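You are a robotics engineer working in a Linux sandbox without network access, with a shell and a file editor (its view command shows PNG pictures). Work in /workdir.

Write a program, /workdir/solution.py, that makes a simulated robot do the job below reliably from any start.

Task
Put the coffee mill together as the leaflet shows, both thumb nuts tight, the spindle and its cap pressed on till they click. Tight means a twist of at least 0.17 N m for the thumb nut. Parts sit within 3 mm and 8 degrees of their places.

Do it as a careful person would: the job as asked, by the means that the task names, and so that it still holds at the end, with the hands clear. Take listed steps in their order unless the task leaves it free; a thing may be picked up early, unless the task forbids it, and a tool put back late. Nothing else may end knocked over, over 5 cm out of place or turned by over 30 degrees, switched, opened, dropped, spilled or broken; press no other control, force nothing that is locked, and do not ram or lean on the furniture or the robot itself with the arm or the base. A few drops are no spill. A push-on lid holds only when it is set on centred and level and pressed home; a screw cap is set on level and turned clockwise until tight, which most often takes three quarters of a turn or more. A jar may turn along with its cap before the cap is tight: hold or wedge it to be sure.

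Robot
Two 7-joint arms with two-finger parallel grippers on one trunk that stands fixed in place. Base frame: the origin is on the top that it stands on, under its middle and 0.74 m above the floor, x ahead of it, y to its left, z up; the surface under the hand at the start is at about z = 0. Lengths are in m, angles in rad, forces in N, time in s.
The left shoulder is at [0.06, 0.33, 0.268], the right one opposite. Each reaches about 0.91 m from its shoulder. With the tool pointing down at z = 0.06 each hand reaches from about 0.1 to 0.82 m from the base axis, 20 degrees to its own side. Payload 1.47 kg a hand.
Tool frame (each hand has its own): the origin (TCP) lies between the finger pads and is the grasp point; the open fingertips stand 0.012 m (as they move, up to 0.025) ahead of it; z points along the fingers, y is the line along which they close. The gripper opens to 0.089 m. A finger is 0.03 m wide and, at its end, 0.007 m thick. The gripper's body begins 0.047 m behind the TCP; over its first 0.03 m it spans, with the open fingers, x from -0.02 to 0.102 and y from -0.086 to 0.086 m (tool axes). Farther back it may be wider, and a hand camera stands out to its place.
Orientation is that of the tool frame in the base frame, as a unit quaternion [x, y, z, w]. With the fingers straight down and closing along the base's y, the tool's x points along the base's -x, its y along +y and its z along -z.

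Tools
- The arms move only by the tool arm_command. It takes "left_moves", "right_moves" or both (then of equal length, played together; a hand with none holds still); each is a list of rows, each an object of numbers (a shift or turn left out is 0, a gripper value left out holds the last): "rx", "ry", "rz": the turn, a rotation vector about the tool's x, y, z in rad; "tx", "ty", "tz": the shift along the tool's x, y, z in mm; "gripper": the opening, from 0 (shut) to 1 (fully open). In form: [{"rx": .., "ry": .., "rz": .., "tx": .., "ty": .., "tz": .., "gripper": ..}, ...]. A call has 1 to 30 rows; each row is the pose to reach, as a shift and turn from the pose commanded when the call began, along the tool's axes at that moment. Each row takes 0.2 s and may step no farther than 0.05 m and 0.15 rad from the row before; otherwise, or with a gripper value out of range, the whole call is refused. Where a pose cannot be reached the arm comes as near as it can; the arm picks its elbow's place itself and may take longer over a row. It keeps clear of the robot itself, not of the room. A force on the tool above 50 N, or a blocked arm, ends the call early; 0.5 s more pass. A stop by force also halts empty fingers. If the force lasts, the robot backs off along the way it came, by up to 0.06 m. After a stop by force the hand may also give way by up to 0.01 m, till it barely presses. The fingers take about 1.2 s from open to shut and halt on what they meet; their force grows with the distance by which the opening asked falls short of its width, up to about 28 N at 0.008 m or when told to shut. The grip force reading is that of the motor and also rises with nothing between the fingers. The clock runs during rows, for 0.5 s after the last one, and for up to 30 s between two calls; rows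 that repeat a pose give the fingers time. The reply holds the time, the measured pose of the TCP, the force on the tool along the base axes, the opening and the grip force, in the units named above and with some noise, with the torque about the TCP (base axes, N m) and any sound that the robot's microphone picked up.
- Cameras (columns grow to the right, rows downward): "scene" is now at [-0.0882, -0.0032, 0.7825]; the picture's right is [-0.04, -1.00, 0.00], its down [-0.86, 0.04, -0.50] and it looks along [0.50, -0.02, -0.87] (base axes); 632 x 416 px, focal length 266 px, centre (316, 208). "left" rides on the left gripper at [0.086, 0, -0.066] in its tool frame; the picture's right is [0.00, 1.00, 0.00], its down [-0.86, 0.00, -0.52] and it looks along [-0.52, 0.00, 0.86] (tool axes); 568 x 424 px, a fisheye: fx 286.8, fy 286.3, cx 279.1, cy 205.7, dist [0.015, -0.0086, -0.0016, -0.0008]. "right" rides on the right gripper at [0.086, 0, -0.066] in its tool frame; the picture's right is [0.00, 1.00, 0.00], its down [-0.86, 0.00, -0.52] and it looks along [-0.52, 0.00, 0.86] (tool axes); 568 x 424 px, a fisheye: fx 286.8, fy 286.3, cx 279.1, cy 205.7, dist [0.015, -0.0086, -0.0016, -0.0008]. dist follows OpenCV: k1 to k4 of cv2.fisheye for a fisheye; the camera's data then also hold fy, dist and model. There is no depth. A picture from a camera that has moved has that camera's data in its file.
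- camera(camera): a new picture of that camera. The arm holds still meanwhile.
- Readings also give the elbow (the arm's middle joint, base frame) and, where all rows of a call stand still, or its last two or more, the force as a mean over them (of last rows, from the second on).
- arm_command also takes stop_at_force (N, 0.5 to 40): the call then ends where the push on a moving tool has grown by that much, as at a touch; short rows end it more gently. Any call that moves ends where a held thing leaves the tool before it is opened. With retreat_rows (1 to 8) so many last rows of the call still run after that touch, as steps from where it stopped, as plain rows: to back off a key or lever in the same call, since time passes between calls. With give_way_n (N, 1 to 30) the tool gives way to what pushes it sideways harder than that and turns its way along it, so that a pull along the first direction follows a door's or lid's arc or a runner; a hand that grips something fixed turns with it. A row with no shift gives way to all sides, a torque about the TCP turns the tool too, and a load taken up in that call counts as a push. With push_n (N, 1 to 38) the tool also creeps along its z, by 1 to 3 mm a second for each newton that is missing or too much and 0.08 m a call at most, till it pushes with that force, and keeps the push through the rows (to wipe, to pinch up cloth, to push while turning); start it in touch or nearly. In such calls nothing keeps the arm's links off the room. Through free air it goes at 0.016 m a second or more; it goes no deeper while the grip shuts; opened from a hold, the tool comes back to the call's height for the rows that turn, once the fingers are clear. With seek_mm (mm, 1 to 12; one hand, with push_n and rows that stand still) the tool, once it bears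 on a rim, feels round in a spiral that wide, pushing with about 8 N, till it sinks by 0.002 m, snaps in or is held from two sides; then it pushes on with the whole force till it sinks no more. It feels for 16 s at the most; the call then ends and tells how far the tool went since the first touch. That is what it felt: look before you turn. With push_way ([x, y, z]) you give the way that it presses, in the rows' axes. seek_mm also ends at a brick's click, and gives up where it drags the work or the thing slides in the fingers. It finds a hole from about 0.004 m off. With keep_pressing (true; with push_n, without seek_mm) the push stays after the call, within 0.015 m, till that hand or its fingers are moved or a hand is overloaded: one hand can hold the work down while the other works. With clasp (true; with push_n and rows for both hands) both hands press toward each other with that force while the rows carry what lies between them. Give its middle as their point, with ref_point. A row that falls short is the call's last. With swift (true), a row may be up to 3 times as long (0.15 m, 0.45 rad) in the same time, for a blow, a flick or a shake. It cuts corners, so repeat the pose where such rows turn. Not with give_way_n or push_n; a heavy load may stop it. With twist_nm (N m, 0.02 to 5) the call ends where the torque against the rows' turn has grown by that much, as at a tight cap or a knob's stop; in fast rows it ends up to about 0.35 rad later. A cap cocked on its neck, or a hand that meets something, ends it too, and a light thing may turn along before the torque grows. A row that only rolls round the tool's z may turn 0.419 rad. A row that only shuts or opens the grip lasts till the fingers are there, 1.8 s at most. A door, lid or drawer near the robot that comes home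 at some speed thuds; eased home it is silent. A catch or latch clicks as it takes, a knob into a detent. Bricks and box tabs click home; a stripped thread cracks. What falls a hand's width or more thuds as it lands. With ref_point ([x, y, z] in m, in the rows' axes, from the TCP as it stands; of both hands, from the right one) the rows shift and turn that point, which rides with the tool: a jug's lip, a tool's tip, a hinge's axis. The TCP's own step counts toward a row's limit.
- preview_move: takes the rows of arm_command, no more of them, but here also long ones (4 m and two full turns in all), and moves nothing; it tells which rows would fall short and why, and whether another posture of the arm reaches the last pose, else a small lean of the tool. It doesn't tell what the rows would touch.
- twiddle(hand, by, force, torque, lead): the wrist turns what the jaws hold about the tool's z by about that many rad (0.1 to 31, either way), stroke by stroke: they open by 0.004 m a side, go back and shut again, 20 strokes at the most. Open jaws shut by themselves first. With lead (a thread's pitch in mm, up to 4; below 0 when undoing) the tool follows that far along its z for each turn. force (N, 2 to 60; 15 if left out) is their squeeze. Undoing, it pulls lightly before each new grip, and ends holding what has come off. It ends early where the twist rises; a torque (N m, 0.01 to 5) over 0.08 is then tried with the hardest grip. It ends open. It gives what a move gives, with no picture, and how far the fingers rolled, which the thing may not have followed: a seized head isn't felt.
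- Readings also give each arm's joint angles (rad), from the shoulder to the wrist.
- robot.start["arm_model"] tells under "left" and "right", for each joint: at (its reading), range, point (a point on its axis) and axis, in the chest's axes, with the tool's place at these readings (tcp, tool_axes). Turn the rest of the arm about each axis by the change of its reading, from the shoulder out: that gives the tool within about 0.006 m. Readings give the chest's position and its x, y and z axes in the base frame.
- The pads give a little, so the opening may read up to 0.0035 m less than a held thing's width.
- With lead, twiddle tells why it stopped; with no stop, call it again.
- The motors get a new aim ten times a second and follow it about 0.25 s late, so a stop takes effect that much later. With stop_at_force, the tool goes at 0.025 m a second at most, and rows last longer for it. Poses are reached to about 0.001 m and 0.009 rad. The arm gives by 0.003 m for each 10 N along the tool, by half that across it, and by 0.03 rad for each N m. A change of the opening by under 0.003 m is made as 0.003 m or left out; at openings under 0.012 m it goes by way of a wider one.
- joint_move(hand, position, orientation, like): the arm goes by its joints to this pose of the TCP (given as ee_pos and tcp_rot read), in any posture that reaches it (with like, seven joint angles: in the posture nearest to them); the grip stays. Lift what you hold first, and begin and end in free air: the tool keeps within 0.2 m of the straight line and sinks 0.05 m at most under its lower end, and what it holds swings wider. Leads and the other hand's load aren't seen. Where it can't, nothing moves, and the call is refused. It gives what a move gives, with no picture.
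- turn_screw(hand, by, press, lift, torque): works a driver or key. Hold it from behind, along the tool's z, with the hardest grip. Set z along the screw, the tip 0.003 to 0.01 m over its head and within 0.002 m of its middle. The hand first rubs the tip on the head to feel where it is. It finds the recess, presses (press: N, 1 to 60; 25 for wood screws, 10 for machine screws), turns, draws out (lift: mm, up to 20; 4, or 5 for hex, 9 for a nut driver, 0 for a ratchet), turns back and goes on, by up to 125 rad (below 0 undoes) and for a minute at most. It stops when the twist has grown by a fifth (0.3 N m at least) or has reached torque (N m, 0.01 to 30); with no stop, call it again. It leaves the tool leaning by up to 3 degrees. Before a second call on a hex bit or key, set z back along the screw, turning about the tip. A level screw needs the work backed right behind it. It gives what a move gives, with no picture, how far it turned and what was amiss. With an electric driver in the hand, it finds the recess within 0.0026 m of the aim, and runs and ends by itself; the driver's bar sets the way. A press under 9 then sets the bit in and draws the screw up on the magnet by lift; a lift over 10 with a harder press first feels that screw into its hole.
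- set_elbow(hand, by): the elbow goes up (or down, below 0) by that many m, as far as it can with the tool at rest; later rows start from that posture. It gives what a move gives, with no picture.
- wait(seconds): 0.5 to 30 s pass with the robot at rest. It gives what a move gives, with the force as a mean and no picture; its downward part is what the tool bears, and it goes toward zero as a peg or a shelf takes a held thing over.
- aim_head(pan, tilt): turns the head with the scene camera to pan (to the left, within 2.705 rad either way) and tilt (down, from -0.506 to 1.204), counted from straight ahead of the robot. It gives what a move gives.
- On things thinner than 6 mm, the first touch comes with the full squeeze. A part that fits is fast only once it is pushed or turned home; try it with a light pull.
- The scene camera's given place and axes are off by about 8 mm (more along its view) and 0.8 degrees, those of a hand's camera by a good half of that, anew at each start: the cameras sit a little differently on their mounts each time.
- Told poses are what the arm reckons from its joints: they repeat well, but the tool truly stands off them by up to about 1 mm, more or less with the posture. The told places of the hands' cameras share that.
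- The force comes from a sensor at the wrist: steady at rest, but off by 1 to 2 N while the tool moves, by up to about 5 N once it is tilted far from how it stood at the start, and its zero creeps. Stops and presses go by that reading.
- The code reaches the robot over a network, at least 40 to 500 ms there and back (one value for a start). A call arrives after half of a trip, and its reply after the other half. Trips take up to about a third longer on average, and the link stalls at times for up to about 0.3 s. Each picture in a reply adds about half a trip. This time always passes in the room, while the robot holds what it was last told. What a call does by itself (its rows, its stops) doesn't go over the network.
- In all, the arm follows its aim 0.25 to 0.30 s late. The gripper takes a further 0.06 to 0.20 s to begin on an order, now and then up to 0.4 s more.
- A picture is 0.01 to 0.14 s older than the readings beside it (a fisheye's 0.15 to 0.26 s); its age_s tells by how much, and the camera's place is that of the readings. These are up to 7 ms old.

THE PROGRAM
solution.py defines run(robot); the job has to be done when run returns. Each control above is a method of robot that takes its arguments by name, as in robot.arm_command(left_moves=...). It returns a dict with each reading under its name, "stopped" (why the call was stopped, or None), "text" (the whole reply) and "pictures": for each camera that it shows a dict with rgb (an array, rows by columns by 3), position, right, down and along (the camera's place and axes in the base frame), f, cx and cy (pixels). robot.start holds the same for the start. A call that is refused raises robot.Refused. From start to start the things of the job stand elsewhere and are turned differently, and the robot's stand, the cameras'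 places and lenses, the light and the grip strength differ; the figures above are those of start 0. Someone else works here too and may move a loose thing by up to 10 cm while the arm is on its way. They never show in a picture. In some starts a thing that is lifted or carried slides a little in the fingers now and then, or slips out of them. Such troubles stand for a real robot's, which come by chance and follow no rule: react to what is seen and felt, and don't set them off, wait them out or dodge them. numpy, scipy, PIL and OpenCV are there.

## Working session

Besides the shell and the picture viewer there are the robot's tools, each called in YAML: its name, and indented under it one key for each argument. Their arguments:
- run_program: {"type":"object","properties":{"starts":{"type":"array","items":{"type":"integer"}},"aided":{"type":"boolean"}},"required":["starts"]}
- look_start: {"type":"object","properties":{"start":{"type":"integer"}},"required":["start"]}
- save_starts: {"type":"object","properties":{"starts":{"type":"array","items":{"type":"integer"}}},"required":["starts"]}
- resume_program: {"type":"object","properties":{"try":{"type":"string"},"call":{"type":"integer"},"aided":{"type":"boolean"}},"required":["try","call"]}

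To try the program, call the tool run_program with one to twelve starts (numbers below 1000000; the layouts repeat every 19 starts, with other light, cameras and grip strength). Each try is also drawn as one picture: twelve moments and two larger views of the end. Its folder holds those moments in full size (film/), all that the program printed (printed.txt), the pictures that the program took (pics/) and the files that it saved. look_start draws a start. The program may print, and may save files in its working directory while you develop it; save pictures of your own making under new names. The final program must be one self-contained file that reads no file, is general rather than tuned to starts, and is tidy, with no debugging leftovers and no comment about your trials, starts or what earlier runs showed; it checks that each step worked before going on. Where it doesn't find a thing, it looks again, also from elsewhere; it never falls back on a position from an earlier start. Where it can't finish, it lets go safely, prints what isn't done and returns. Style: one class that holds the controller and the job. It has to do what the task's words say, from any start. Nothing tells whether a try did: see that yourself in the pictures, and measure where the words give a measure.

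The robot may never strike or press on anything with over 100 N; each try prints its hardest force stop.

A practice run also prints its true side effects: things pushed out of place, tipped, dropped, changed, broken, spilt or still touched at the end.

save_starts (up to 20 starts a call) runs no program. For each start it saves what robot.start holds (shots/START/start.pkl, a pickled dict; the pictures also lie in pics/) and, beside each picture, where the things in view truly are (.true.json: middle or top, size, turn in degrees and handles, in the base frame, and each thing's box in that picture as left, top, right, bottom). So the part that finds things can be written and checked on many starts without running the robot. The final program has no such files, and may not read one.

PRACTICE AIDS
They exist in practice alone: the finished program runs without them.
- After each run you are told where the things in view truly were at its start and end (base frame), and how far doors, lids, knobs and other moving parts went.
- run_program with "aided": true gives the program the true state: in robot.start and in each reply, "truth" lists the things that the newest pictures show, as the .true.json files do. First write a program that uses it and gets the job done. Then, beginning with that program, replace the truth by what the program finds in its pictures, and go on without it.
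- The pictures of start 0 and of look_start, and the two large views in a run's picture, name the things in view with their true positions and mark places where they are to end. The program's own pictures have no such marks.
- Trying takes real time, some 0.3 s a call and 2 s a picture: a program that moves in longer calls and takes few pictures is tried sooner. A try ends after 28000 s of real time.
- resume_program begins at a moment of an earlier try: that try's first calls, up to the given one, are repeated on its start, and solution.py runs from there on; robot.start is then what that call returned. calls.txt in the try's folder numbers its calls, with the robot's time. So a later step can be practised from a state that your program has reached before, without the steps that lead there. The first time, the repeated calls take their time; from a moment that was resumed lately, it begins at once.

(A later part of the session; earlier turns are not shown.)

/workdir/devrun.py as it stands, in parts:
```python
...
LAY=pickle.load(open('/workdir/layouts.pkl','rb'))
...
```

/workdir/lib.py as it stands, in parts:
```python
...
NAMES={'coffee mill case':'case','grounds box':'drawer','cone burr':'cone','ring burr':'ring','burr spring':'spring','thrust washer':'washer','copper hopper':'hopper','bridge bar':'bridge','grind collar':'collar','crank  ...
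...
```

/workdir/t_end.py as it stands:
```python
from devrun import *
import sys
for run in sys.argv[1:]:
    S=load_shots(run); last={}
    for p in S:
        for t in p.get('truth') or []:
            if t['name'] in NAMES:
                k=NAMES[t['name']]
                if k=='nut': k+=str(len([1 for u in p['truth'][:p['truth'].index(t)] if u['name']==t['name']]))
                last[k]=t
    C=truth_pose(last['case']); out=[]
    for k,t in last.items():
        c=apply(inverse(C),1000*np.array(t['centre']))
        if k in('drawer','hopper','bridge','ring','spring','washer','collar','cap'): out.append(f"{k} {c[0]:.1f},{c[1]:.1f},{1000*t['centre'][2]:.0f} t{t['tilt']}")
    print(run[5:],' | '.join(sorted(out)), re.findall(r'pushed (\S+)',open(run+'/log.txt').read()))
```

run_program:
  starts: [24,27,33,31,35,21,29,20,30,34,36,37]
  aided: true

```text
start 24: the program ran to its end; ended at 1415 s after 616 calls; force stops 0; side effects: none; picture: runs/026_start24/film.png
truly, at the start (base frame, m): coffee mill case middle [0.343, -0.089, 0.072], turned -174.0 degrees; grounds box middle [0.245, 0.085, 0.026], turned -87.0 degrees; cone burr middle [0.43, 0.104, 0.02], turned 19.0 degrees; ring burr middle [0.526, 0.328, 0.012], turned 107.0 degrees; burr spring middle [0.379, 0.126, 0.019], turned -54.0 degrees; thrust washer middle [0.293, 0.142, 0.018], turned -90.0 degrees; copper hopper middle [0.288, 0.278, 0.031], turned 109.0 degrees; bridge bar middle [0.46, -0.3, 0.02], turned -90.0 degrees; grind collar middle [0.663, -0.422, 0.009], turned -175.0 degrees; crank arm middle [0.41, -0.235, 0.021], turned 97.0 degrees; crank grip middle [0.183, -0.395, 0.018], turned -80.0 degrees; mill spindle middle [0.443, 0.056, 0.063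], turned -90.0 degrees; thumb nut middle [0.197, -0.208, 0.007], turned -129.0 degrees; thumb nut middle [0.588, -0.371, 0.007], turned 70.0 degrees; spindle cap middle [0.336, -0.348, 0.016], turned -132.0 degrees; coffee mill leaflet middle [0.61, -0.093, 0.133], turned -89.0 degrees
truly, at the end (base frame, m): coffee mill case middle [0.343, -0.089, 0.072], turned -174.0 degrees; grounds box middle [0.341, -0.069, 0.031], turned -174.0 degrees; cone burr middle [0.343, -0.089, 0.084], turned 63.0 degrees; ring burr middle [0.343, -0.089, 0.072], turned -161.0 degrees; burr spring middle [0.343, -0.088, 0.107], turned -92.0 degrees; copper hopper middle [0.344, -0.089, 0.097], turned 85.0 degrees; bridge bar middle [0.343, -0.089, 0.126], turned 5.0 degrees; grind collar middle [0.343, -0.089, 0.139], turned -19.0 degrees; crank arm middle [0.306, -0.092, 0.159], turned -174.0 degrees; crank grip middle [0.267, -0.096, 0.167], turned -60.0 degrees; mill spindle middle [0.343, -0.089, 0.115], turned -159.0 degrees; thumb nut middle [0.387, -0.084, 0.136], turned 102.0 degrees; thumb nut middle [0.299, -0.093, 0.136], turned 138.0 degrees; spindle cap middle [0.343, -0.089, 0.169], turned -157.0 degrees
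ended todo [] cpu 195 troubles 2 pokes 25 pops 0 thuds 1

start 27: the program ran to its end; ended at 1346 s after 592 calls; force stops 0; side effects: none; picture: runs/026_start27/film.png
truly, at the start (base frame, m): coffee mill case middle [0.185, 0.068, 0.072], turned 115.0 degrees; grounds box middle [0.029, 0.186, 0.019], turned -147.0 degrees; cone burr middle [0.463, 0.384, 0.012], turned -121.0 degrees; ring burr middle [0.274, 0.396, 0.02], turned 134.0 degrees; burr spring middle [0.317, 0.291, 0.019], turned 59.0 degrees; thrust washer middle [0.21, 0.3, 0.018], turned -90.0 degrees; copper hopper middle [0.176, 0.416, 0.03], turned 105.0 degrees; bridge bar middle [0.36, -0.15, 0.02], turned -90.0 degrees; grind collar middle [0.265, -0.062, 0.014], turned -41.0 degrees; crank arm middle [0.139, -0.163, 0.013], turned 82.0 degrees; crank grip middle [0.238, -0.392, 0.018], turned 127.0 degrees; mill spindle middle [0.36, 0.215, 0.063], turned -90.0 degrees; thumb nut middle [0.254, -0.301, 0.015], turned -139.0 degrees; thumb nut middle [0.206, -0.151, 0.015], turned 32.0 degrees; spindle cap middle [0.247, -0.197, 0.016], turned -113.0 degrees; coffee mill leaflet middle [0.516, 0.032, 0.133], turned -89.0 degrees
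truly, at the end (base frame, m): coffee mill case middle [0.185, 0.068, 0.072], turned 115.0 degrees; grounds box middle [0.202, 0.076, 0.031], turned 114.0 degrees; cone burr middle [0.185, 0.068, 0.084], turned 151.0 degrees; ring burr middle [0.186, 0.068, 0.072], turned 144.0 degrees; copper hopper middle [0.186, 0.068, 0.097], turned 11.0 degrees; bridge bar middle [0.185, 0.069, 0.126], turned -65.0 degrees; grind collar middle [0.185, 0.068, 0.139], turned -50.0 degrees; crank arm middle [0.17, 0.102, 0.159], turned 114.0 degrees; crank grip middle [0.154, 0.137, 0.167], turned 18.0 degrees; thumb nut middle [0.203, 0.028, 0.136], turned 83.0 degrees; thumb nut middle [0.167, 0.108, 0.136], turned 5.0 degrees; spindle cap middle [0.185, 0.068, 0.169], turned 45.0 degrees
ended todo [] cpu 172 troubles 4 pokes 32 pops 0 thuds 0

start 33: the program ran to its end; ended at 2041 s after 801 calls; force stops 0; side effects: none; picture: runs/026_start33/film.png
truly, at the start (base frame, m): coffee mill case middle [0.294, -0.012, 0.072], turned 162.0 degrees; grounds box middle [0.214, 0.343, 0.024], turned 177.0 degrees; cone burr middle [0.421, 0.414, 0.012], turned 116.0 degrees; ring burr middle [0.213, 0.119, 0.018], turned -67.0 degrees; burr spring middle [0.339, 0.226, 0.019], turned -95.0 degrees; thrust washer middle [0.264, 0.233, 0.018], turned -95.0 degrees; copper hopper middle [0.328, 0.423, 0.025], turned -101.0 degrees; bridge bar middle [0.46, -0.2, 0.02], turned -90.0 degrees; grind collar middle [0.475, -0.419, 0.009], turned 107.0 degrees; crank arm middle [0.54, -0.372, 0.013], turned -58.0 degrees; crank grip middle [0.442, -0.05, 0.018], turned 19.0 degrees; mill spindle middle [0.406, 0.134, 0.063], turned -95.0 degrees; thumb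 nut middle [0.136, -0.145, 0.007], turned 87.0 degrees; thumb nut middle [0.135, -0.253, 0.007], turned 86.0 degrees; spindle cap middle [0.346, -0.249, 0.016], turned -113.0 degrees; blue crank board middle [0.38, -0.245, 0.01], turned -90.0 degrees
truly, at the end (base frame, m): coffee mill case middle [0.294, -0.012, 0.072], turned 162.0 degrees; grounds box middle [0.301, 0.007, 0.031], turned 162.0 degrees; cone burr middle [0.294, -0.012, 0.084], turned -144.0 degrees; ring burr middle [0.294, -0.012, 0.072], turned 41.0 degrees; burr spring middle [0.294, -0.013, 0.107], turned -17.0 degrees; copper hopper middle [0.293, -0.013, 0.097], turned -165.0 degrees; bridge bar middle [0.294, -0.013, 0.126], turned 162.0 degrees; grind collar middle [0.294, -0.012, 0.139], turned -129.0 degrees; crank arm middle [0.259, 0.0, 0.159], turned 161.0 degrees; crank grip middle [0.222, 0.013, 0.167], turned -88.0 degrees; mill spindle middle [0.294, -0.012, 0.115], turned 117.0 degrees; thumb nut middle [0.336, -0.026, 0.136], turned -80.0 degrees; thumb nut middle [0.252, 0.001, 0.136], turned 26.0 degrees; spindle cap middle [0.294, -0.012, 0.169], turned -33.0 degrees
ended todo [] cpu 205 troubles 8 pokes 73 pops 0 thuds 0

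start 31: the program ran to its end; ended at 1314 s after 542 calls; force stops 0; side effects: none; picture: runs/026_start31/film.png
truly, at the start (base frame, m): coffee mill case middle [0.22, 0.1, 0.072], turned -90.0 degrees; grounds box middle [0.243, 0.226, 0.027], turned -73.0 degrees; cone burr middle [0.272, 0.417, 0.02], turned 88.0 degrees; ring burr middle [0.375, 0.527, 0.012], turned 91.0 degrees; burr spring middle [0.247, 0.3, 0.019], turned 138.0 degrees; thrust washer middle [0.21, 0.35, 0.018], turned -90.0 degrees; copper hopper middle [-0.003, 0.219, 0.025], turned 115.0 degrees; bridge bar middle [0.36, -0.1, 0.02], turned -90.0 degrees; grind collar middle [0.19, -0.001, 0.009], turned 64.0 degrees; crank arm middle [0.207, -0.249, 0.021], turned 167.0 degrees; crank grip middle [0.236, -0.337, 0.018], turned 52.0 degrees; mill spindle middle [0.36, 0.265, 0.063], turned -90.0 degrees; thumb nut middle [0.106, -0.217, 0.007], turned 145.0 degrees; thumb nut middle [0.449, -0.182, 0.007], turned 158.0 degrees; spindle cap middle [0.247, -0.193, 0.016], turned 162.0 degrees; coffee mill leaflet middle [0.514, 0.089, 0.133], turned -89.0 degrees
truly, at the end (base frame, m): coffee mill case middle [0.22, 0.1, 0.072], turned -90.0 degrees; grounds box middle [0.2, 0.1, 0.031], turned -90.0 degrees; cone burr middle [0.22, 0.1, 0.084], turned 58.0 degrees; ring burr middle [0.22, 0.1, 0.072], turned 16.0 degrees; copper hopper middle [0.22, 0.099, 0.097], turned 148.0 degrees; bridge bar middle [0.22, 0.101, 0.126], turned -90.0 degrees; grind collar middle [0.22, 0.1, 0.139], turned -147.0 degrees; crank arm middle [0.217, 0.063, 0.159], turned -95.0 degrees; crank grip middle [0.213, 0.024, 0.167], turned -176.0 degrees; thumb nut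 middle [0.22, 0.144, 0.136], turned 91.0 degrees; thumb nut middle [0.22, 0.056, 0.136], turned -85.0 degrees; spindle cap middle [0.22, 0.1, 0.169], turned -30.0 degrees
ended todo [] cpu 162 troubles 2 pokes 30 pops 0 thuds 1

start 35: the program ran to its end; ended at 1235 s after 490 calls; force stops 0; side effects: none; picture: runs/026_start35/film.png
truly, at the start (base frame, m): coffee mill case middle [0.242, 0.0, 0.072], turned -173.0 degrees; grounds box middle [0.224, 0.442, 0.019], turned 77.0 degrees; cone burr middle [0.386, 0.281, 0.02], turned -147.0 degrees; ring burr middle [0.417, 0.349, 0.02], turned -14.0 degrees; burr spring middle [0.304, 0.216, 0.019], turned 134.0 degrees; thrust washer middle [0.26, 0.25, 0.018], turned -90.0 degrees; copper hopper middle [0.078, 0.16, 0.025], turned 4.0 degrees; bridge bar middle [0.41, -0.2, 0.02], turned -90.0 degrees; grind collar middle [0.492, -0.25, 0.009], turned -40.0 degrees; crank arm middle [0.25, -0.245, 0.021], turned 1.0 degrees; crank grip middle [0.296, -0.343, 0.026], turned 21.0 degrees; mill spindle middle [0.41, 0.165, 0.063], turned -90.0 degrees; thumb nut middle [0.301, -0.195, 0.015], turned -119.0 degrees; thumb nut middle [0.402, -0.067, 0.007], turned -2.0 degrees; spindle cap middle [0.308, -0.284, 0.016], turned -163.0 degrees; blue crank board middle [0.33, -0.245, 0.01], turned -90.0 degrees
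truly, at the end (base frame, m): coffee mill case middle [0.242, 0.0, 0.072], turned -173.0 degrees; grounds box middle [0.24, 0.02, 0.031], turned -173.0 degrees; cone burr middle [0.242, -0.001, 0.084], turned 133.0 degrees; ring burr middle [0.243, 0.0, 0.072], turned -116.0 degrees; burr spring middle [0.242, 0.0, 0.107], turned 126.0 degrees; thrust washer middle [0.243, 0.0, 0.119], turned -64.0 degrees; copper hopper middle [0.243, 0.0, 0.097], turned 72.0 degrees; bridge bar middle [0.243, 0.0, 0.126], turned 7.0 degrees; grind collar middle [0.242, 0.0, 0.139], turned 43.0 degrees; crank arm middle [0.206, -0.005, 0.159], turned -173.0 degrees; crank grip middle [0.167, -0.01, 0.167], turned 73.0 degrees; mill spindle middle [0.242, 0.0, 0.115], turned -22.0 degrees; thumb nut middle [0.199, -0.006, 0.136], turned 150.0 degrees; thumb nut middle [0.286, 0.005, 0.136], turned -150.0 degrees; spindle cap middle [0.242, 0.0, 0.169], turned -141.0 degrees
ended todo [] cpu 129 troubles 0 pokes 35 pops 0 thuds 0

start 21: the program ran to its end; ended at 3468 s after 1600 calls; force stops 0; side effects: none; picture: runs/026_start21/film.png
truly, at the start (base frame, m): coffee mill case middle [0.295, -0.052, 0.072], turned -69.0 degrees; grounds box middle [0.132, 0.072, 0.019], turned 21.0 degrees; cone burr middle [0.544, 0.219, 0.012], turned 83.0 degrees; ring burr middle [0.474, 0.382, 0.012], turned 140.0 degrees; burr spring middle [0.357, 0.185, 0.019], turned -180.0 degrees; thrust washer middle [0.31, 0.2, 0.018], turned -90.0 degrees; copper hopper middle [0.458, 0.023, 0.025], turned -103.0 degrees; bridge bar middle [0.46, -0.25, 0.02], turned -90.0 degrees; grind collar middle [0.534, -0.463, 0.009], turned -119.0 degrees; crank arm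 middle [0.322, -0.297, 0.026], turned 86.0 degrees; crank grip middle [0.481, -0.49, 0.018], turned 51.0 degrees; mill spindle middle [0.46, 0.115, 0.063], turned -90.0 degrees; thumb nut middle [0.343, -0.483, 0.007], turned -110.0 degrees; thumb nut middle [0.445, -0.338, 0.015], turned 95.0 degrees; spindle cap middle [0.39, -0.295, 0.016], turned -90.0 degrees; blue crank board middle [0.38, -0.295, 0.01], turned -90.0 degrees
truly, at the end (base frame, m): coffee mill case middle [0.295, -0.052, 0.072], turned -69.0 degrees; grounds box middle [0.276, -0.059, 0.031], turned -68.0 degrees; cone burr middle [0.295, -0.052, 0.084], turned -45.0 degrees; ring burr middle [0.295, -0.051, 0.072], turned -20.0 degrees; copper hopper middle [0.295, -0.051, 0.097], turned 115.0 degrees; bridge bar middle [0.295, -0.052, 0.126], turned -68.0 degrees; grind collar middle [0.295, -0.052, 0.138], turned -53.0 degrees; crank arm middle [0.309, -0.086, 0.165], turned -68.0 degrees; crank grip middle [0.481, -0.49, 0.018], turned 51.0 degrees; mill spindle middle [0.295, -0.052, 0.115], turned -128.0 degrees; thumb nut middle [0.311, -0.093, 0.136], turned -2.0 degrees; thumb nut middle [0.279, -0.011, 0.136], turned 148.0 degrees; spindle cap middle [0.39, -0.295, 0.016], turned -90.0 degrees
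ended todo ['crank'] cpu 548 troubles 17 pokes 41 pops 0 thuds 0

start 29: the program ran to its end; ended at 1271 s after 585 calls; force stops 0; side effects: none; picture: runs/026_start29/film.png
truly, at the start (base frame, m): coffee mill case middle [0.342, 0.095, 0.072], turned 0.0 degrees; grounds box middle [0.227, 0.263, 0.024], turned 26.0 degrees; cone burr middle [0.394, 0.191, 0.012], turned 177.0 degrees; ring burr middle [0.568, 0.431, 0.012], turned -65.0 degrees; burr spring middle [0.375, 0.381, 0.019], turned 135.0 degrees; thrust washer middle [0.294, 0.36, 0.018], turned -90.0 degrees; copper hopper middle [0.364, 0.462, 0.033], turned 70.0 degrees; bridge bar middle [0.448, -0.114, 0.02], turned -91.0 degrees; grind collar middle [0.419, -0.292, 0.014], turned 1.0 degrees; crank arm middle [0.246, -0.062, 0.019], turned -139.0 degrees; crank grip middle [0.559, -0.188, 0.018], turned -12.0 degrees; mill spindle middle [0.444, 0.274, 0.063], turned -90.0 degrees; thumb nut middle [0.474, 0.034, 0.007], turned 161.0 degrees; thumb nut middle [0.605, -0.198, 0.007], turned 5.0 degrees; spindle cap middle [0.347, -0.193, 0.016], turned -81.0 degrees; coffee mill leaflet middle [0.61, 0.074, 0.133], turned -89.0 degrees
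truly, at the end (base frame, m): coffee mill case middle [0.341, 0.095, 0.072], turned 0.0 degrees; grounds box middle [0.341, 0.075, 0.031], turned 0.0 degrees; copper hopper middle [0.341, 0.095, 0.097], turned -7.0 degrees; bridge bar middle [0.341, 0.096, 0.126], turned 179.0 degrees; grind collar middle [0.342, 0.095, 0.139], turned -72.0 degrees; crank arm middle [0.379, 0.096, 0.159], turned 0.0 degrees; crank grip middle [0.418, 0.096, 0.167], turned 168.0 degrees; thumb nut middle [0.297, 0.096, 0.136], turned 7.0 degrees; thumb nut middle [0.385, 0.095, 0.136], turned 38.0 degrees; spindle cap middle [0.341, 0.095, 0.169], turned -21.0 degrees
ended todo [] cpu 135 troubles 0 pokes 29 pops 0 thuds 0

start 20: the program ran to its end; ended at 1485 s after 555 calls; force stops 0; side effects: none; picture: runs/026_start20/film.png
truly, at the start (base frame, m): coffee mill case middle [0.266, 0.098, 0.072], turned -90.0 degrees; grounds box middle [0.3, 0.28, 0.027], turned 103.0 degrees; cone burr middle [0.541, 0.343, 0.012], turned -91.0 degrees; ring burr middle [0.285, 0.483, 0.02], turned -110.0 degrees; burr spring middle [0.296, 0.39, 0.019], turned -77.0 degrees; thrust washer middle [0.222, 0.374, 0.018], turned -77.0 degrees; copper hopper middle [0.163, 0.503, 0.03], turned 118.0 degrees; bridge bar middle [0.41, -0.1, 0.02], turned -90.0 degrees; grind collar middle [0.093, -0.075, 0.009], turned -59.0 degrees; crank arm middle [0.195, -0.038, 0.018], turned -179.0 degrees; crank grip middle [0.171, -0.263, 0.018], turned 172.0 degrees; mill spindle middle [0.387, 0.323, 0.063], turned -77.0 degrees; thumb nut middle [0.276, -0.193, 0.015], turned -32.0 degrees; thumb nut middle [0.48, -0.2, 0.007], turned -158.0 degrees; spindle cap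 middle [0.345, -0.173, 0.016], turned -80.0 degrees; coffee mill leaflet middle [0.558, 0.067, 0.133], turned -89.0 degrees
truly, at the end (base frame, m): coffee mill case middle [0.266, 0.098, 0.072], turned -90.0 degrees; grounds box middle [0.247, 0.098, 0.031], turned -90.0 degrees; burr spring middle [0.266, 0.099, 0.107], turned -135.0 degrees; thrust washer middle [0.266, 0.098, 0.119], turned -90.0 degrees; copper hopper middle [0.266, 0.097, 0.097], turned 16.0 degrees; bridge bar middle [0.266, 0.099, 0.126], turned 91.0 degrees; grind collar middle [0.267, 0.098, 0.139], turned 77.0 degrees; crank arm middle [0.267, 0.061, 0.159], turned -89.0 degrees; crank grip middle [0.268, 0.022, 0.167], turned -167.0 degrees; thumb nut middle [0.266, 0.142, 0.136], turned 144.0 degrees; thumb nut middle [0.266, 0.054, 0.136], turned -164.0 degrees; spindle cap middle [0.266, 0.098, 0.169], turned 55.0 degrees
ended todo [] cpu 173 troubles 0 pokes 41 pops 0 thuds 0

start 30: the program ran to its end; ended at 1212 s after 530 calls; force stops 0; side effects: none; picture: runs/026_start30/film.png
truly, at the start (base frame, m): coffee mill case middle [0.261, -0.125, 0.072], turned 92.0 degrees; grounds box middle [0.295, 0.024, 0.027], turned -138.0 degrees; cone burr middle [0.068, 0.097, 0.012], turned -74.0 degrees; ring burr middle [0.502, 0.215, 0.012], turned -113.0 degrees; burr spring middle [0.335, 0.15, 0.019], turned -90.0 degrees; thrust washer middle [0.26, 0.15, 0.018], turned -90.0 degrees; copper hopper middle [0.231, 0.273, 0.03], turned 123.0 degrees; bridge bar middle [0.41, -0.3, 0.02], turned -90.0 degrees; grind collar middle [0.508, -0.384, 0.009], turned 100.0 degrees; crank arm middle [0.423, -0.159, 0.013], turned -88.0 degrees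; crank grip middle [0.37, -0.158, 0.018], turned 38.0 degrees; mill spindle middle [0.41, 0.065, 0.063], turned -90.0 degrees; thumb nut middle [0.163, -0.213, 0.007], turned -88.0 degrees; thumb nut middle [0.38, -0.419, 0.015], turned -117.0 degrees; spindle cap middle [0.325, -0.384, 0.016], turned -105.0 degrees; coffee mill leaflet middle [0.55, -0.1, 0.133], turned -90.0 degrees
truly, at the end (base frame, m): coffee mill case middle [0.261, -0.125, 0.072], turned 92.0 degrees; grounds box middle [0.281, -0.123, 0.031], turned 91.0 degrees; cone burr middle [0.261, -0.124, 0.084], turned -106.0 degrees; ring burr middle [0.261, -0.124, 0.072], turned -97.0 degrees; burr spring middle [0.261, -0.125, 0.107], turned -103.0 degrees; thrust washer middle [0.261, -0.124, 0.119], turned 17.0 degrees; copper hopper middle [0.261, -0.124, 0.097], turned -133.0 degrees; bridge bar middle [0.261, -0.125, 0.126], turned 91.0 degrees; grind collar middle [0.261, -0.124, 0.139], turned -78.0 degrees; crank arm middle [0.26, -0.088, 0.159], turned 92.0 degrees; crank grip middle [0.259, -0.048, 0.167], turned 145.0 degrees; mill spindle middle [0.261, -0.125, 0.115], turned 46.0 degrees; thumb nut middle [0.262, -0.169, 0.137], turned -32.0 degrees; thumb nut middle [0.26, -0.081, 0.136], turned -142.0 degrees; spindle cap middle [0.261, -0.125, 0.169], turned -13.0 degrees
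ended todo [] cpu 134 troubles 0 pokes 25 pops 0 thuds 0

start 34: the program ran to its end; ended at 1328 s after 550 calls; force stops 0; side effects: none; picture: runs/026_start34/film.png
truly, at the start (base frame, m): coffee mill case middle [0.178, 0.004, 0.072], turned -159.0 degrees; grounds box middle [0.507, 0.287, 0.019], turned 27.0 degrees; cone burr middle [0.304, 0.051, 0.012], turned 65.0 degrees; ring burr middle [0.191, 0.453, 0.012], turned 70.0 degrees; burr spring middle [0.273, 0.221, 0.019], turned -24.0 degrees; thrust washer middle [0.21, 0.25, 0.018], turned -90.0 degrees; copper hopper middle [0.154, 0.14, 0.03], turned 100.0 degrees; bridge bar middle [0.36, -0.2, 0.02], turned -90.0 degrees; grind collar middle [0.366, -0.111, 0.014], turned -94.0 degrees; crank arm middle [0.149, -0.139, 0.018], turned 41.0 degrees; crank grip middle [0.357, -0.066, 0.018], turned 160.0 degrees; mill spindle middle [0.36, 0.165, 0.063], turned -90.0 degrees; thumb nut middle [0.425, -0.316, 0.007], turned 116.0 degrees; thumb nut middle [0.24, -0.417, 0.007], turned 149.0 degrees; spindle cap middle [0.245, -0.217, 0.016], turned -90.0 degrees; coffee mill leaflet middle [0.512, -0.021, 0.133], turned -93.0 degrees
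truly, at the end (base frame, m): coffee mill case middle [0.178, 0.004, 0.072], turned -159.0 degrees; grounds box middle [0.171, 0.023, 0.031], turned -159.0 degrees; cone burr middle [0.178, 0.004, 0.084], turned 114.0 degrees; ring burr middle [0.178, 0.003, 0.072], turned 2.0 degrees; burr spring middle [0.178, 0.004, 0.107], turned -79.0 degrees; thrust washer middle [0.178, 0.004, 0.119], turned -27.0 degrees; copper hopper middle [0.177, 0.004, 0.097], turned -54.0 degrees; bridge bar middle [0.179, 0.005, 0.126], turned -159.0 degrees; grind collar middle [0.178, 0.003, 0.139], turned 21.0 degrees; crank arm middle [0.144, -0.011, 0.159], turned -157.0 degrees; crank grip middle [0.108, -0.027, 0.167], turned 79.0 degrees; mill spindle middle [0.178, 0.004, 0.115], turned -53.0 degrees; thumb nut middle [0.219, 0.02, 0.136], turned 101.0 degrees; thumb nut middle [0.137, -0.012, 0.136], turned -122.0 degrees; spindle cap middle [0.178, 0.004, 0.169], turned -54.0 degrees
ended todo [] cpu 154 troubles 0 pokes 26 pops 0 thuds 0

start 36: the program ran to its end; ended at 1354 s after 532 calls; force stops 0; side effects: none; picture: runs/026_start36/film.png
truly, at the start (base frame, m): coffee mill case middle [0.344, 0.034, 0.072], turned -85.0 degrees; grounds box middle [0.387, 0.161, 0.026], turned -84.0 degrees; cone burr middle [0.312, 0.373, 0.02], turned 102.0 degrees; ring burr middle [0.459, 0.425, 0.019], turned -133.0 degrees; burr spring middle [0.356, 0.28, 0.019], turned -64.0 degrees; thrust washer middle [0.31, 0.3, 0.018], turned -90.0 degrees; copper hopper middle [0.184, 0.19, 0.025], turned -83.0 degrees; bridge bar middle [0.46, -0.15, 0.02], turned -90.0 degrees; grind collar middle [0.218, -0.106, 0.009], turned 44.0 degrees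; crank arm middle [0.462, -0.029, 0.017], turned 61.0 degrees; crank grip middle [0.26, -0.061, 0.012], turned -36.0 degrees; mill spindle middle [0.46, 0.215, 0.063], turned -90.0 degrees; thumb nut middle [0.229, -0.369, 0.007], turned -64.0 degrees; thumb nut middle [0.152, -0.086, 0.007], turned 50.0 degrees; spindle cap middle [0.398, -0.24, 0.016], turned 11.0 degrees; blue crank board middle [0.38, -0.195, 0.01], turned -90.0 degrees
truly, at the end (base frame, m): coffee mill case middle [0.344, 0.034, 0.072], turned -85.0 degrees; grounds box middle [0.324, 0.032, 0.031], turned -84.0 degrees; cone burr middle [0.344, 0.034, 0.084], turned -86.0 degrees; ring burr middle [0.344, 0.034, 0.072], turned 143.0 degrees; copper hopper middle [0.344, 0.034, 0.097], turned -108.0 degrees; bridge bar middle [0.345, 0.034, 0.126], turned -85.0 degrees; grind collar middle [0.344, 0.034, 0.139], turned -131.0 degrees; crank arm middle [0.348, -0.003, 0.159], turned -85.0 degrees; crank grip middle [0.352, -0.042, 0.167], turned 110.0 degrees; mill spindle middle [0.344, 0.034, 0.115], turned 80.0 degrees; thumb nut middle [0.348, -0.01, 0.136], turned -69.0 degrees; thumb nut middle [0.34, 0.077, 0.136], turned -40.0 degrees; spindle cap middle [0.344, 0.034, 0.169], turned 26.0 degrees
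ended todo [] cpu 148 troubles 0 pokes 24 pops 0 thuds 0

start 37: the program ran to its end; ended at 1313 s after 544 calls; force stops 0; side effects: none; picture: runs/026_start37/film.png
truly, at the start (base frame, m): coffee mill case middle [0.31, 0.032, 0.072], turned 176.0 degrees; grounds box middle [0.16, 0.165, 0.019], turned -76.0 degrees; cone burr middle [0.438, 0.374, 0.02], turned 47.0 degrees; ring burr middle [0.582, 0.324, 0.012], turned 132.0 degrees; burr spring middle [0.348, 0.318, 0.019], turned -19.0 degrees; thrust washer middle [0.31, 0.3, 0.018], turned -90.0 degrees; copper hopper middle [0.552, 0.467, 0.025], turned 47.0 degrees; bridge bar middle [0.451, -0.143, 0.02], turned -89.0 degrees; grind collar middle [0.176, -0.343, 0.009], turned 147.0 degrees; crank arm middle [0.333, -0.141, 0.021], turned -93.0 degrees; crank grip middle [0.138, -0.225, 0.018], turned 137.0 degrees; mill spindle middle [0.46, 0.215, 0.063], turned -90.0 degrees; thumb nut middle [0.406, -0.357, 0.007], turned 91.0 degrees; thumb nut middle [0.549, -0.358, 0.007], turned 144.0 degrees; spindle cap middle [0.374, -0.15, 0.016], turned 84.0 degrees; blue burr board middle [0.38, 0.295, 0.017], turned -90.0 degrees
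truly, at the end (base frame, m): coffee mill case middle [0.31, 0.032, 0.072], turned 176.0 degrees; grounds box middle [0.311, 0.052, 0.031], turned 176.0 degrees; cone burr middle [0.31, 0.032, 0.084], turned 179.0 degrees; ring burr middle [0.31, 0.032, 0.072], turned 173.0 degrees; burr spring middle [0.31, 0.032, 0.107], turned 138.0 degrees; thrust washer middle [0.31, 0.032, 0.119], turned -124.0 degrees; copper hopper middle [0.31, 0.032, 0.097], turned 82.0 degrees; bridge bar middle [0.309, 0.032, 0.126], turned 176.0 degrees; grind collar middle [0.31, 0.032, 0.139], turned 142.0 degrees; crank arm middle [0.273, 0.034, 0.159], turned 177.0 degrees; crank grip middle [0.234, 0.036, 0.167], turned 120.0 degrees; mill spindle middle [0.31, 0.032, 0.115], turned 11.0 degrees; thumb nut middle [0.354, 0.028, 0.136], turned -142.0 degrees; thumb nut middle [0.266, 0.035, 0.136], turned 173.0 degrees; spindle cap middle [0.31, 0.032, 0.169], turned -100.0 degrees
ended todo [] cpu 153 troubles 0 pokes 23 pops 0 thuds 0
```

```bash
cd /workdir; for d in runs/026_*; do echo "== $d"; grep -h 'Trouble at' $d/log.txt | cut -c1-140; done; python t_end.py runs/026_* | cut -c1-220
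```

```text
== runs/026_start20
== runs/026_start21
Trouble at 499 s, with the hopper: the hopper would not go on.
Trouble at 1266 s, with the crank: the crank was not found.
Trouble at 1404 s, with the crank: the crank was not found.
Trouble at 1558 s, with the crank: the crank was not found.
Trouble at 1700 s, with the crank: the crank was not found.
Trouble at 1848 s, with the crank: the crank was not found.
Trouble at 1990 s, with the crank: the crank was not found.
Trouble at 2134 s, with the crank: the crank was not found.
Trouble at 2279 s, with the crank: the crank was not found.
Trouble at 2430 s, with the crank: the crank was not found.
Trouble at 2575 s, with the crank: the crank was not found.
Trouble at 2723 s, with the crank: the crank was not found.
Trouble at 2867 s, with the crank: the crank was not found.
Trouble at 3010 s, with the crank: the crank was not found.
Trouble at 3165 s, with the crank: the crank was not found.
Trouble at 3315 s, with the crank: the crank was not found.
Trouble at 3456 s, with the crank: the crank was not found.
== runs/026_start24
Trouble at 325 s, with the ring: the ring slipped out of the fingers.
Trouble at 780 s, with the second nut: the nut slipped out of the fingers.
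== runs/026_start27
Trouble at 175 s, with the drawer: no way for the arm.
Trouble at 177 s, with the drawer: no way for the arm.
Trouble at 320 s, with the cone: the cone slipped out of the fingers.
Trouble at 644 s, with the first nut: the nut slipped out of the fingers.
== runs/026_start29
== runs/026_start30
== runs/026_start31
Trouble at 170 s, with the drawer: the drawer slipped out of the fingers.
Trouble at 1192 s, with the cap: the cap is no longer where it was.
== runs/026_start33
Trouble at 225 s, with the drawer: something is in the way of the drawer.
Trouble at 273 s, with the drawer: something is in the way of the drawer.
Trouble at 332 s, with the drawer: no way for the arm.
Trouble at 344 s, with the drawer: something is in the way of the drawer.
Trouble at 628 s, with the spindle: the spindle would not go on.
Trouble at 697 s, with the spindle: the spindle would not go on.
Trouble at 768 s, with the spindle: the spindle would not go on.
Trouble at 1897 s, with the cap: the cap slipped out of the fingers.
== runs/026_start34
== runs/026_start35
== runs/026_start36
== runs/026_start37
026_start20 bridge -1.0,0.0,126 t0 | cap 0.0,0.0,169 t0 | collar 0.0,1.0,139 t1 | drawer 0.0,-19.0,31 t0 | hopper 1.0,0.0,97 t0 | ring 0.0,1.0,72 t0 | spring -1.0,0.0,107 t0 | washer 0.0,0.0,119 t0 ['0.3']
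026_start21 bridge 0.0,0.0,126 t0 | cap 260.9,1.6,16 t0 | collar 0.0,0.0,138 t0 | drawer -0.3,-20.2,31 t0 | hopper -0.9,0.4,97 t0 | ring -0.9,0.4,72 t0 | spring 0.0,0.0,107 t0 | washer -0.9,0.4,119 t0 ['0.7']
026_start24 bridge -0.0,0.0,126 t0 | cap -0.0,0.0,169 t0 | collar -0.0,0.0,139 t1 | drawer -0.1,-20.1,31 t0 | hopper -1.0,0.1,97 t0 | ring -0.0,0.0,72 t0 | spring -0.1,-1.0,107 t0 | washer 1.0,-0.1,119 t0 ['-0.3']
026_start27 bridge 0.9,-0.4,126 t0 | cap -0.0,0.0,169 t0 | collar -0.0,0.0,139 t1 | drawer 0.1,-18.8,31 t0 | hopper -0.4,-0.9,97 t0 | ring -0.4,-0.9,72 t0 | spring -0.0,0.0,107 t0 | washer 0.9,-0.4,119 t0 ['-0.5']
026_start29 bridge 0.0,1.0,126 t0 | cap 0.0,0.0,169 t0 | collar 1.0,0.0,139 t1 | drawer 0.0,-20.0,31 t0 | hopper 0.0,0.0,97 t0 | ring 0.0,-1.0,72 t0 | spring 1.0,0.0,107 t0 | washer 1.0,0.0,119 t0 ['-1.2']
026_start30 bridge 0.0,-0.0,126 t0 | cap 0.0,-0.0,169 t0 | collar 1.0,-0.0,139 t1 | drawer 1.3,-20.1,31 t0 | hopper 1.0,-0.0,97 t0 | ring 1.0,-0.0,72 t0 | spring 0.0,-0.0,107 t0 | washer 1.0,-0.0,119 t0 ['0.6']
026_start31 bridge -1.0,0.0,126 t0 | cap 0.0,0.0,169 t0 | collar 0.0,0.0,139 t1 | drawer 0.0,-20.0,31 t0 | hopper 1.0,0.0,97 t0 | ring 0.0,0.0,72 t0 | spring 0.0,0.0,107 t0 | washer 0.0,0.0,119 t0 ['-0.3']
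026_start33 bridge -0.3,1.0,126 t0 | cap 0.0,0.0,169 t0 | collar 0.0,0.0,139 t179 | drawer -0.8,-20.2,31 t0 | hopper 0.6,1.3,97 t0 | ring 0.0,0.0,72 t0 | spring -0.3,1.0,107 t0 | washer -0.3,1.0,119 t0 ['-0.3']
026_start34 bridge -1.3,-0.6,126 t0 | cap -0.0,0.0,169 t0 | collar 0.4,0.9,139 t1 | drawer -0.3,-20.2,31 t0 | hopper 0.9,-0.4,97 t0 | ring 0.4,0.9,72 t0 | spring -0.0,0.0,107 t0 | washer -0.0,0.0,119 t0 ['0.9']
026_start35 bridge -1.0,0.1,126 t0 | cap 0.0,0.0,169 t0 | collar 0.0,0.0,139 t1 | drawer -0.5,-20.1,31 t0 | hopper -1.0,0.1,97 t0 | ring -1.0,0.1,72 t0 | spring 0.0,0.0,107 t0 | washer -1.0,0.1,119 t0 ['0.2']
026_start36 bridge 0.1,1.0,126 t0 | cap -0.0,0.0,169 t0 | collar -0.0,0.0,139 t1 | drawer 0.2,-20.1,31 t0 | hopper -0.0,0.0,97 t0 | ring -0.0,0.0,72 t0 | spring 1.0,-0.1,107 t0 | washer 0.1,1.0,119 t0 ['0.6']
026_start37 bridge 1.0,0.1,126 t0 | cap 0.0,0.0,169 t0 | collar 0.0,0.0,139 t1 | drawer 0.4,-20.0,31 t0 | hopper 0.0,0.0,97 t0 | ring 0.0,0.0,72 t0 | spring 0.0,0.0,107 t0 | washer 0.0,0.0,119 t0 ['0.5']
```

```bash
cd /workdir && cat lg.sh; awk '/checkpoint crank/{f=1} f' runs/026_start21/log.txt | cut -c1-260 | head -90
```

```text
#!/bin/bash
# usage: lg.sh run [from-pattern]
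grep -v -E '^[0-9]+ (t=|camera)' runs/$1/log.txt | cut -c1-${W:-170}
--- checkpoint crank after call 470 t 1078.1
471 t=1079.1 arm_command right {'rows': 1, 'last': {'tx': -0.06, 'ty': -0.03, 'tz': -15.6}} p [295.9, -52.1, 220.7] F [-0.2, 0.4, 0.1] M [-0.06, -0.04, -0.02] o 38.7 g 0.0 
472 t=1081.9 joint_move right {} p [368.7, -343.1, 219.7] F [-0.1, -0.1, -0.1] M [-0.01, -0.02, -0.02] o 38.7 g 0.1 
473 t=1082.7 arm_command right {'rows': 1, 'last': {'tx': 2.5, 'ty': -0.82, 'tz': 34.11}} p [369.8, -342.2, 185.2] F [-0.5, 0.2, -0.2] M [-0.05, -0.05, 0.0] o 38.7 g 0.1 
475 camera right shot 76
476 t=1086.3 joint_move right {} p [356.1, -239.2, 185.3] F [0.2, 0.2, 0.2] M [-0.04, 0.03, -0.02] o 38.7 g 0.0 
478 camera right shot 77
479 t=1090.4 joint_move right {} p [303.3, -285.7, 197.3] F [-0.1, 0.2, 0.0] M [-0.04, -0.02, 0.0] o 38.7 g 0.0 
481 camera right shot 78
  inspected [('crank', 0.8, 0), ('crank', 0.79, 0), ('crank', 0.51, 82)]
    TRUE crank [0.322, -0.297, 0.026] tilt 7 | believed [[321.6, -296.7, 20.5]]
  plan crank | crank crank right 0 7.375 1.8
482 t=1099.1 arm_command right {'rows': 1, 'last': {'gripper': 0.38}} p [303.1, -285.7, 197.1] F [0.1, 0.2, 0.0] M [-0.02, 0.01, 0.0] o 33.9 g 0.1 
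483 t=1104.5 joint_move right {} p [320.1, -333.1, 91.1] F [-0.2, 0.5, 0.3] M [-0.09, -0.02, -0.01] o 33.9 g 0.1 
485 camera right shot 79
  located crank [ 1.1  -0.32  0.  ] 0.84 0.8
486 t=1106.6 arm_command right {'rows': 1, 'last': {'tx': -1.08, 'ty': -0.51, 'tz': 25.31, 'rz': 0.01}} p [320.6, -331.4, 65.5] F [-0.1, 0.2, -0.1] M [-0.06, -0.01, -0.01] o 33.9 g 0.1 
487 t=1108.6 arm_command right {'stop_at_force': 6, 'rows': 7, 'last': {'tx': 0.6, 'ty': -0.22, 'tz': 29.61}} p [321.1, -332.8, 36.2] F [0.0, 0.3, 0.3] M [-0.06, 0.01, 0.0] o 33.9 g 0.1 
488 t=1110.0 arm_command right {'rows': 1, 'last': {'gripper': 0.0}} p [321.1, -332.8, 36.3] F [-0.1, 0.2, 0.4] M [-0.06, 0.0, -0.01] o 19.2 g 28.3 
  grasp off [ 0.82 -0.39 -0.41] opening 19.2 19.8
490 camera right shot 80
    TRUE hold crank [ 1.28 -0.18 -5.7 ] tilt 7 0.3 SLID
491 t=1112.6 arm_command right {'rows': 4, 'last': {'tx': 0.31, 'ty': -0.01, 'tz': -55.0}} p [320.6, -333.0, 91.3] F [-0.2, 0.2, -0.6] M [-0.06, -0.03, -0.02] o 19.2 g 27.8 
492 t=1114.0 arm_command right {'rows': 3, 'last': {'tx': 0.63, 'ty': 0.11, 'tz': -88.7}} p [320.2, -332.4, 179.4] F [-0.2, 0.2, -0.5] M [-0.06, -0.02, -0.01] o 19.2 g 27.7 
493 t=1117.8 joint_move right {} p [294.1, -50.4, 217.1] F [0.1, 0.3, -0.5] M [-0.03, 0.0, -0.01] o 19.2 g 28.4 
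495 camera right shot 81
    TRUE hold crank [ 1.54 -0.08 -5.66] tilt 7 0.1 SLID
  case [ 0.21 -0.14  0.05] 0.42
  in hand [ 0.72  0.06  0.09 -0.07 -0.79] [-0.39  0.3   2.29 -5.95  0.2 ] 0.03 0.06
496 t=1120.4 arm_command right {'stop_at_force': 5, 'rows': 3, 'last': {'tx': -0.09, 'ty': -0.39, 'tz': 12.43}} p [294.0, -50.8, 204.0] F [0.1, 0.1, -0.5] M [-0.02, 0.02, 0.0] o 19.2 g 27.9 
497 t=1122.8 arm_command right {'stop_at_force': 3.0, 'rows': 16, 'last': {'tx': -0.13, 'ty': -0.06, 'tz': 31.8}} p [294.6, -51.2, 190.0] F [1.1, 1.3, -1.6] M [0.0, -0.07, 0.0] o 19.2 g 27.9 stopped in row 9 (right hand): the force on the tool changed by as mu
  poke [0. 0.] [0.51 0.51] 14.4 [-0.81  1.5  -1.6 ] False
498 t=1125.2 arm_command right {'stop_at_force': 6.6000000000000005, 'rows': 7, 'last': {'tx': -0.02, 'tz': 8.0}} p [295.0, -50.9, 185.7] F [0.4, -0.4, 0.6] M [-0.01, -0.01, -0.01] o 19.2 g 28.0 stopped in row 7 (right hand): the force on the tool changed by a
499 t=1126.2 arm_command right {'stop_at_force': 3.0, 'rows': 7, 'last': {'tx': 0.01, 'ty': -0.08, 'tz': 13.5, 'rx': 0.01}} p [295.0, -51.0, 185.3] F [0.8, 0.2, -0.5] M [0.01, -0.02, -0.02] o 19.2 g 27.5 stopped in row 2 (right hand): the force on the tool cha
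  poke [0.38 0.99] [0.47 0.95] 9.7 [ 0.1   0.82 -0.5 ] False
500 t=1127.8 arm_command right {'stop_at_force': 6.6000000000000005, 'rows': 7, 'last': {'tx': -0.02, 'ty': -0.03, 'tz': 8.0}} p [295.1, -50.9, 185.2] F [3.0, -0.2, -0.1] M [0.02, -0.06, -0.01] o 19.2 g 27.9 stopped in row 5 (right hand): the force on the tool
501 t=1128.9 arm_command right {'stop_at_force': 3.0, 'rows': 10, 'last': {'tx': 0.02, 'ty': 0.08, 'tz': 13.0, 'rx': -0.01}} p [294.8, -51.3, 185.0] F [3.0, 0.0, -0.3] M [-0.01, -0.07, -0.01] o 19.2 g 28.0 stopped in row 3 (right hand): the force on the tool c
  poke [0.41 1.08] [0.68 0.66] 9.4 [ 1.09  2.8  -0.3 ] False
502 t=1130.4 arm_command right {'stop_at_force': 6.6000000000000005, 'rows': 7, 'last': {'ty': -0.04, 'tz': 8.0}} p [294.8, -51.3, 183.9] F [3.5, 0.5, -1.5] M [0.04, -0.06, -0.01] o 19.2 g 27.6 stopped in row 5 (right hand): the force on the tool changed by as
503 t=1131.6 arm_command right {'stop_at_force': 3.0, 'rows': 9, 'last': {'tx': -0.01, 'ty': -0.05, 'tz': 11.7}} p [294.8, -51.3, 183.9] F [2.7, -0.2, 0.1] M [0.02, -0.06, -0.01] o 19.2 g 28.0 stopped in row 3 (right hand): the force on the tool changed by as 
  poke [0.68 0.66] [0.68 0.66] 8.3 [1.16 2.44 0.1 ] False
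504 t=1132.6 arm_command right {'rows': 1, 'last': {'gripper': 0.33}} p [293.8, -51.1, 183.9] F [-0.2, 0.1, 0.1] M [-0.03, -0.04, 0.0] o 29.7 g 0.0 
505 t=1133.8 arm_command right {'rows': 3, 'last': {'tx': 0.14, 'ty': -0.1, 'tz': -42.62}} p [294.1, -51.4, 227.1] F [-0.1, 0.4, 0.2] M [-0.08, -0.02, -0.02] o 29.7 g 0.1 
507 camera right shot 82
  seated [-0.65  0.35  0.82  5.43  2.76] 0.28 216
508 t=1137.9 joint_move right {} p [314.5, -52.3, 234.3] F [-0.1, 0.3, 0.0] M [-0.05, -0.04, 0.0] o 29.7 g 0.0 
510 camera right shot 83
511 t=1141.5 joint_move right {} p [290.1, -31.6, 234.5] F [-0.3, 0.1, 0.4] M [-0.01, -0.05, -0.02] o 29.7 g 0.1 
513 camera right shot 84
  seated [-0.66  0.34  1.69  4.84  1.25] 0.25 429
514 t=1147.0 joint_move right {} p [309.7, -325.0, 459.9] F [-0.2, 0.2, 0.2] M [-0.06, -0.05, -0.01] o 29.7 g 0.0 
515 t=1151.9 joint_move left {} p [96.1, 162.4, 223.2] F [1.2, 0.6, 0.3] M [-0.06, 0.16, -0.03] o 69.3 g 0.0 
517 camera left shot 85
518 t=1159.2 joint_move left {} p [394.3, 198.1, 222.3] F [0.5, 0.4, 0.5] M [-0.03, 0.04, 0.01] o 69.3 g 0.0 
520 camera left shot 86
521 t=1167.0 joint_move left {} p [475.5, 384.6, 223.2] F [1.0, 0.8, 0.5] M [-0.11, 0.09, 0.05] o 69.3 g 0.1 
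523 camera left shot 87
524 t=1169.7 arm_command left {'rows': 4, 'last': {'tx': 41.29, 'ty': -0.08, 'tz': -120.1}} p [474.9, 384.1, 349.2] F [0.6, 0.2, 0.0] M [-0.02, 0.07, 0.03] o 68.7 g 0.0 
525 t=1175.0 joint_move left {} p [283.5, 394.6, 349.9] F [0.8, 0.4, 0.3] M [-0.02, 0.12, -0.09] o 69.3 g 0.0 
526 t=1176.4 arm_command left {'rows': 4, 'last': {'tx': -41.84, 'ty': 0.4, 'tz': 120.26}} p [282.4, 394.7, 223.1] F [1.2, 0.6, 0.6] M [-0.03, 0.16, -0.07] o 69.3 g 0.0 
528 camera left shot 88
529 t=1179.4 joint_move left {} p [310.6, 325.2, 459.9] F [1.1, 0.3, 0.3] M [-0.03, 0.15, -0.01] o 69.3 g 0.0 
530 t=1184.3 joint_move right {} p [95.8, -162.2, 223.1] F [0.1, 0.5, 0.2] M [-0.07, 0.04, -0.04] o 29.7 g 0.2 
532 camera right shot 89
533 t=1191.7 joint_move right {} p [394.2, -197.7, 222.6] F [0.0, 0.6, 0.1] M [-0.09, -0.03, 0.03] o 29.7 g 0.0 
535 camera right shot 90
536 t=1199.4 joint_move right {} p [475.0, -383.8, 223.4] F [-0.2, 0.4, 0.1] M [-0.06, -0.05, 0.01] o 29.7 g 0.1 
538 camera right shot 91
539 t=1204.5 joint_move right {} p [344.0, -400.3, 213.4] F [-0.1, 0.4, 0.0] M [-0.07, -0.01, -0.01] o 29.7 g 0.1 
541 camera right shot 92
  known [('grip', 0.59, 0)] missing ['crank']
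542 t=1216.8 joint_move right {} p [310.2, -324.7, 460.2] F [-0.3, 0.3, -0.1] M [-0.07, -0.06, -0.01] o 29.7 g 0.1 
543 t=1218.7 joint_move left {} p [206.4, 357.1, 212.3] F [0.3, 0.8, 0.4] M [-0.1, 0.02, 0.04] o 69.3 g 0.0 
545 camera left shot 93
546 t=1224.0 joint_move left {} p [563.2, 378.1, 210.3] F [0.5, 0.2, 0.6] M [-0.01, 0.06, -0.01] o 69.3 g 0.0 
548 camera left shot 94
549 t=1226.8 arm_command left {'rows': 2, 'last': {'tx': 0.85, 'ty': -0.31, 'tz': -49.99}} p [562.1, 378.3, 259.1] F [0.7, 0.4, 0.0] M [-0.04, 0.09, -0.01] o 68.7 g 0.2 
550 t=1230.0 joint_move left {} p [200.3, 232.4, 433.0] F [1.0, 0.5, 0.5] M [-0.06, 0.13, 0.0] o 69.3 g 0.1 
551 t=1231.4 joint_move left {} p [41.4, 110.8, 260.5] F [0.6, 0.6, 0.7] M [-0.08, 0.05, 0.0] o 69.3 g 0.0 
552 t=1232.4 arm_command left {'rows': 2, 'last': {'tx': 4.1, 'ty': 0.9, 'tz': 57.93, 'rx': -0.01}} p [40.1, 109.5, 202.3] F [1.0, 0.4, 0.5] M [-0.05, 0.12, 0.0] o 69.3 g 0.0 
554 camera left shot 95
555 t=1235.0 joint_move left {} p [118.5, 135.1, 221.7] F [0.8, 0.6, 0.0] M [-0.08, 0.09, 0.0] o 69.3 g 0.0 
556 t=1237.2 joint_move left {} p [300.3, 97.4, 219.2] F [0.8, 0.4, 0.2] M [-0.04, 0.09, 0.02] o 69.3 g 0.1 
558 camera left shot 96
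559 t=1243.8 joint_move left {} p [329.8, 410.3, 193.8] F [0.9, 0.2, 0.4] M [-0.02, 0.12, 0.02] o 69.3 g 0.0 
561 camera left shot 97
562 t=1246.8 joint_move left {} p [310.3, 325.2, 460.2] F [0.6, 0.2, 0.3] M [-0.01, 0.08, -0.02] o 69.3 g 0.0 
563 t=1248.8 joint_move right {} p [146.8, -511.6, 202.7] F [0.2, 0.6, 0.2] M [-0.11, 0.02, 0.0] o 29.7 g 0.1 
565 camera right shot 98
566 t=1252.9 joint_move right {} p [563.1, -281.6, 209.8] F [0.2, 0.2, 0.3] M [-0.05, 0.03, -0.01] o 29.7 g 0.0 
```

```bash
cd /workdir && python - <<'E'
from devrun import *
for s in range(19):
    print(s,[(NAMES[t['name']],t['tilt']) for t in LAY[s] if t['name'] in NAMES and t['tilt']>2])
print([t for t in LAY[14] if 'collar' in t['name']])
E
grep -n -i 'collar' runs/026_start33/log.txt | cut -c1-200 | head -30; cat t_end.py
```

```text
0 []
1 [('hopper', 9), ('crank', 7), ('grip', 180)]
2 [('crank', 7)]
3 [('cone', 26)]
4 []
5 [('drawer', 11), ('hopper', 12)]
6 [('drawer', 5), ('nut', 51)]
7 [('drawer', 7), ('crank', 11), ('nut', 43)]
8 [('hopper', 11), ('collar', 25)]
9 [('drawer', 6), ('cone', 28)]
10 [('drawer', 6), ('collar', 26), ('crank', 9)]
11 [('hopper', 11)]
12 []
13 [('hopper', 9)]
14 [('drawer', 10), ('ring', 15)]
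15 [('hopper', 11), ('collar', 23), ('crank', 8)]
16 []
17 [('drawer', 12), ('ring', 19), ('crank', 6), ('grip', 82)]
18 []
[{'name': 'grind collar', 'centre': [0.475, -0.419, 0.009], 'size': [0.03, 0.029, 0.018], 'yaw': 107.0, 'tilt': 0, 'foot_top_z': [0.0, 0.018], 'box': [420, 171, 431, 180]}]
53:  known [('collar', 0.92, 0), ('ring', 0.78, 15), ('drawer', 0.7, 10)] missing []
766:--- checkpoint collar after call 638 t 1709.6
775:  inspected [('collar', 0.96, 0), ('collar', 0.96, 0), ('collar', 1.0, 177)]
776:    TRUE collar [0.475, -0.419, 0.009] tilt 0 | believed [[475.6, -419.0, 9.5]]
777:  plan collar | collar None right 45 2.75 4.0
781:  located collar [-0.   -0.06 -0.03] 0.85 1.0
787:    TRUE hold collar [0.2  0.75 0.51] tilt 0 177.2 
801:  inspected [('collar', 0.4, 71), ('collar', 0.56, 0), ('collar', 0.9, 90)]
802:    TRUE collar [0.343, -0.45, 0.014] tilt 90 | believed [[343.9, -450.5, 14.9]]
803:  plan collar | collar collar right -55 10.266666666666667 3.7
807:  located collar [ 0.   -0.15 -0.13] 0.89 0.9
813:    TRUE hold collar [0.15 0.31 0.93] tilt 90 89.8 
819:    TRUE hold collar [-0.12 -0.6  -0.2 ] tilt 180 0.2 
from devrun import *
import sys
for run in sys.argv[1:]:
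    S=load_shots(run); last={}
    for p in S:
        for t in p.get('truth') or []:
            if t['name'] in NAMES:
                k=NAMES[t['name']]
                if k=='nut': k+=str(len([1 for u in p['truth'][:p['truth'].index(t)] if u['name']==t['name']]))
                last[k]=t
    C=truth_pose(last['case']); out=[]
    for k,t in last.items():
        c=apply(inverse(C),1000*np.array(t['centre']))
        if k in('drawer','hopper','bridge','ring','spring','washer','collar','cap'): out.append(f"{k} {c[0]:.1f},{c[1]:.1f},{1000*t['centre'][2]:.0f} t{t['tilt']}")
    print(run[5:],' | '.join(sorted(out)), re.findall(r'pushed (\S+)',open(run+'/log.txt').read()))
```

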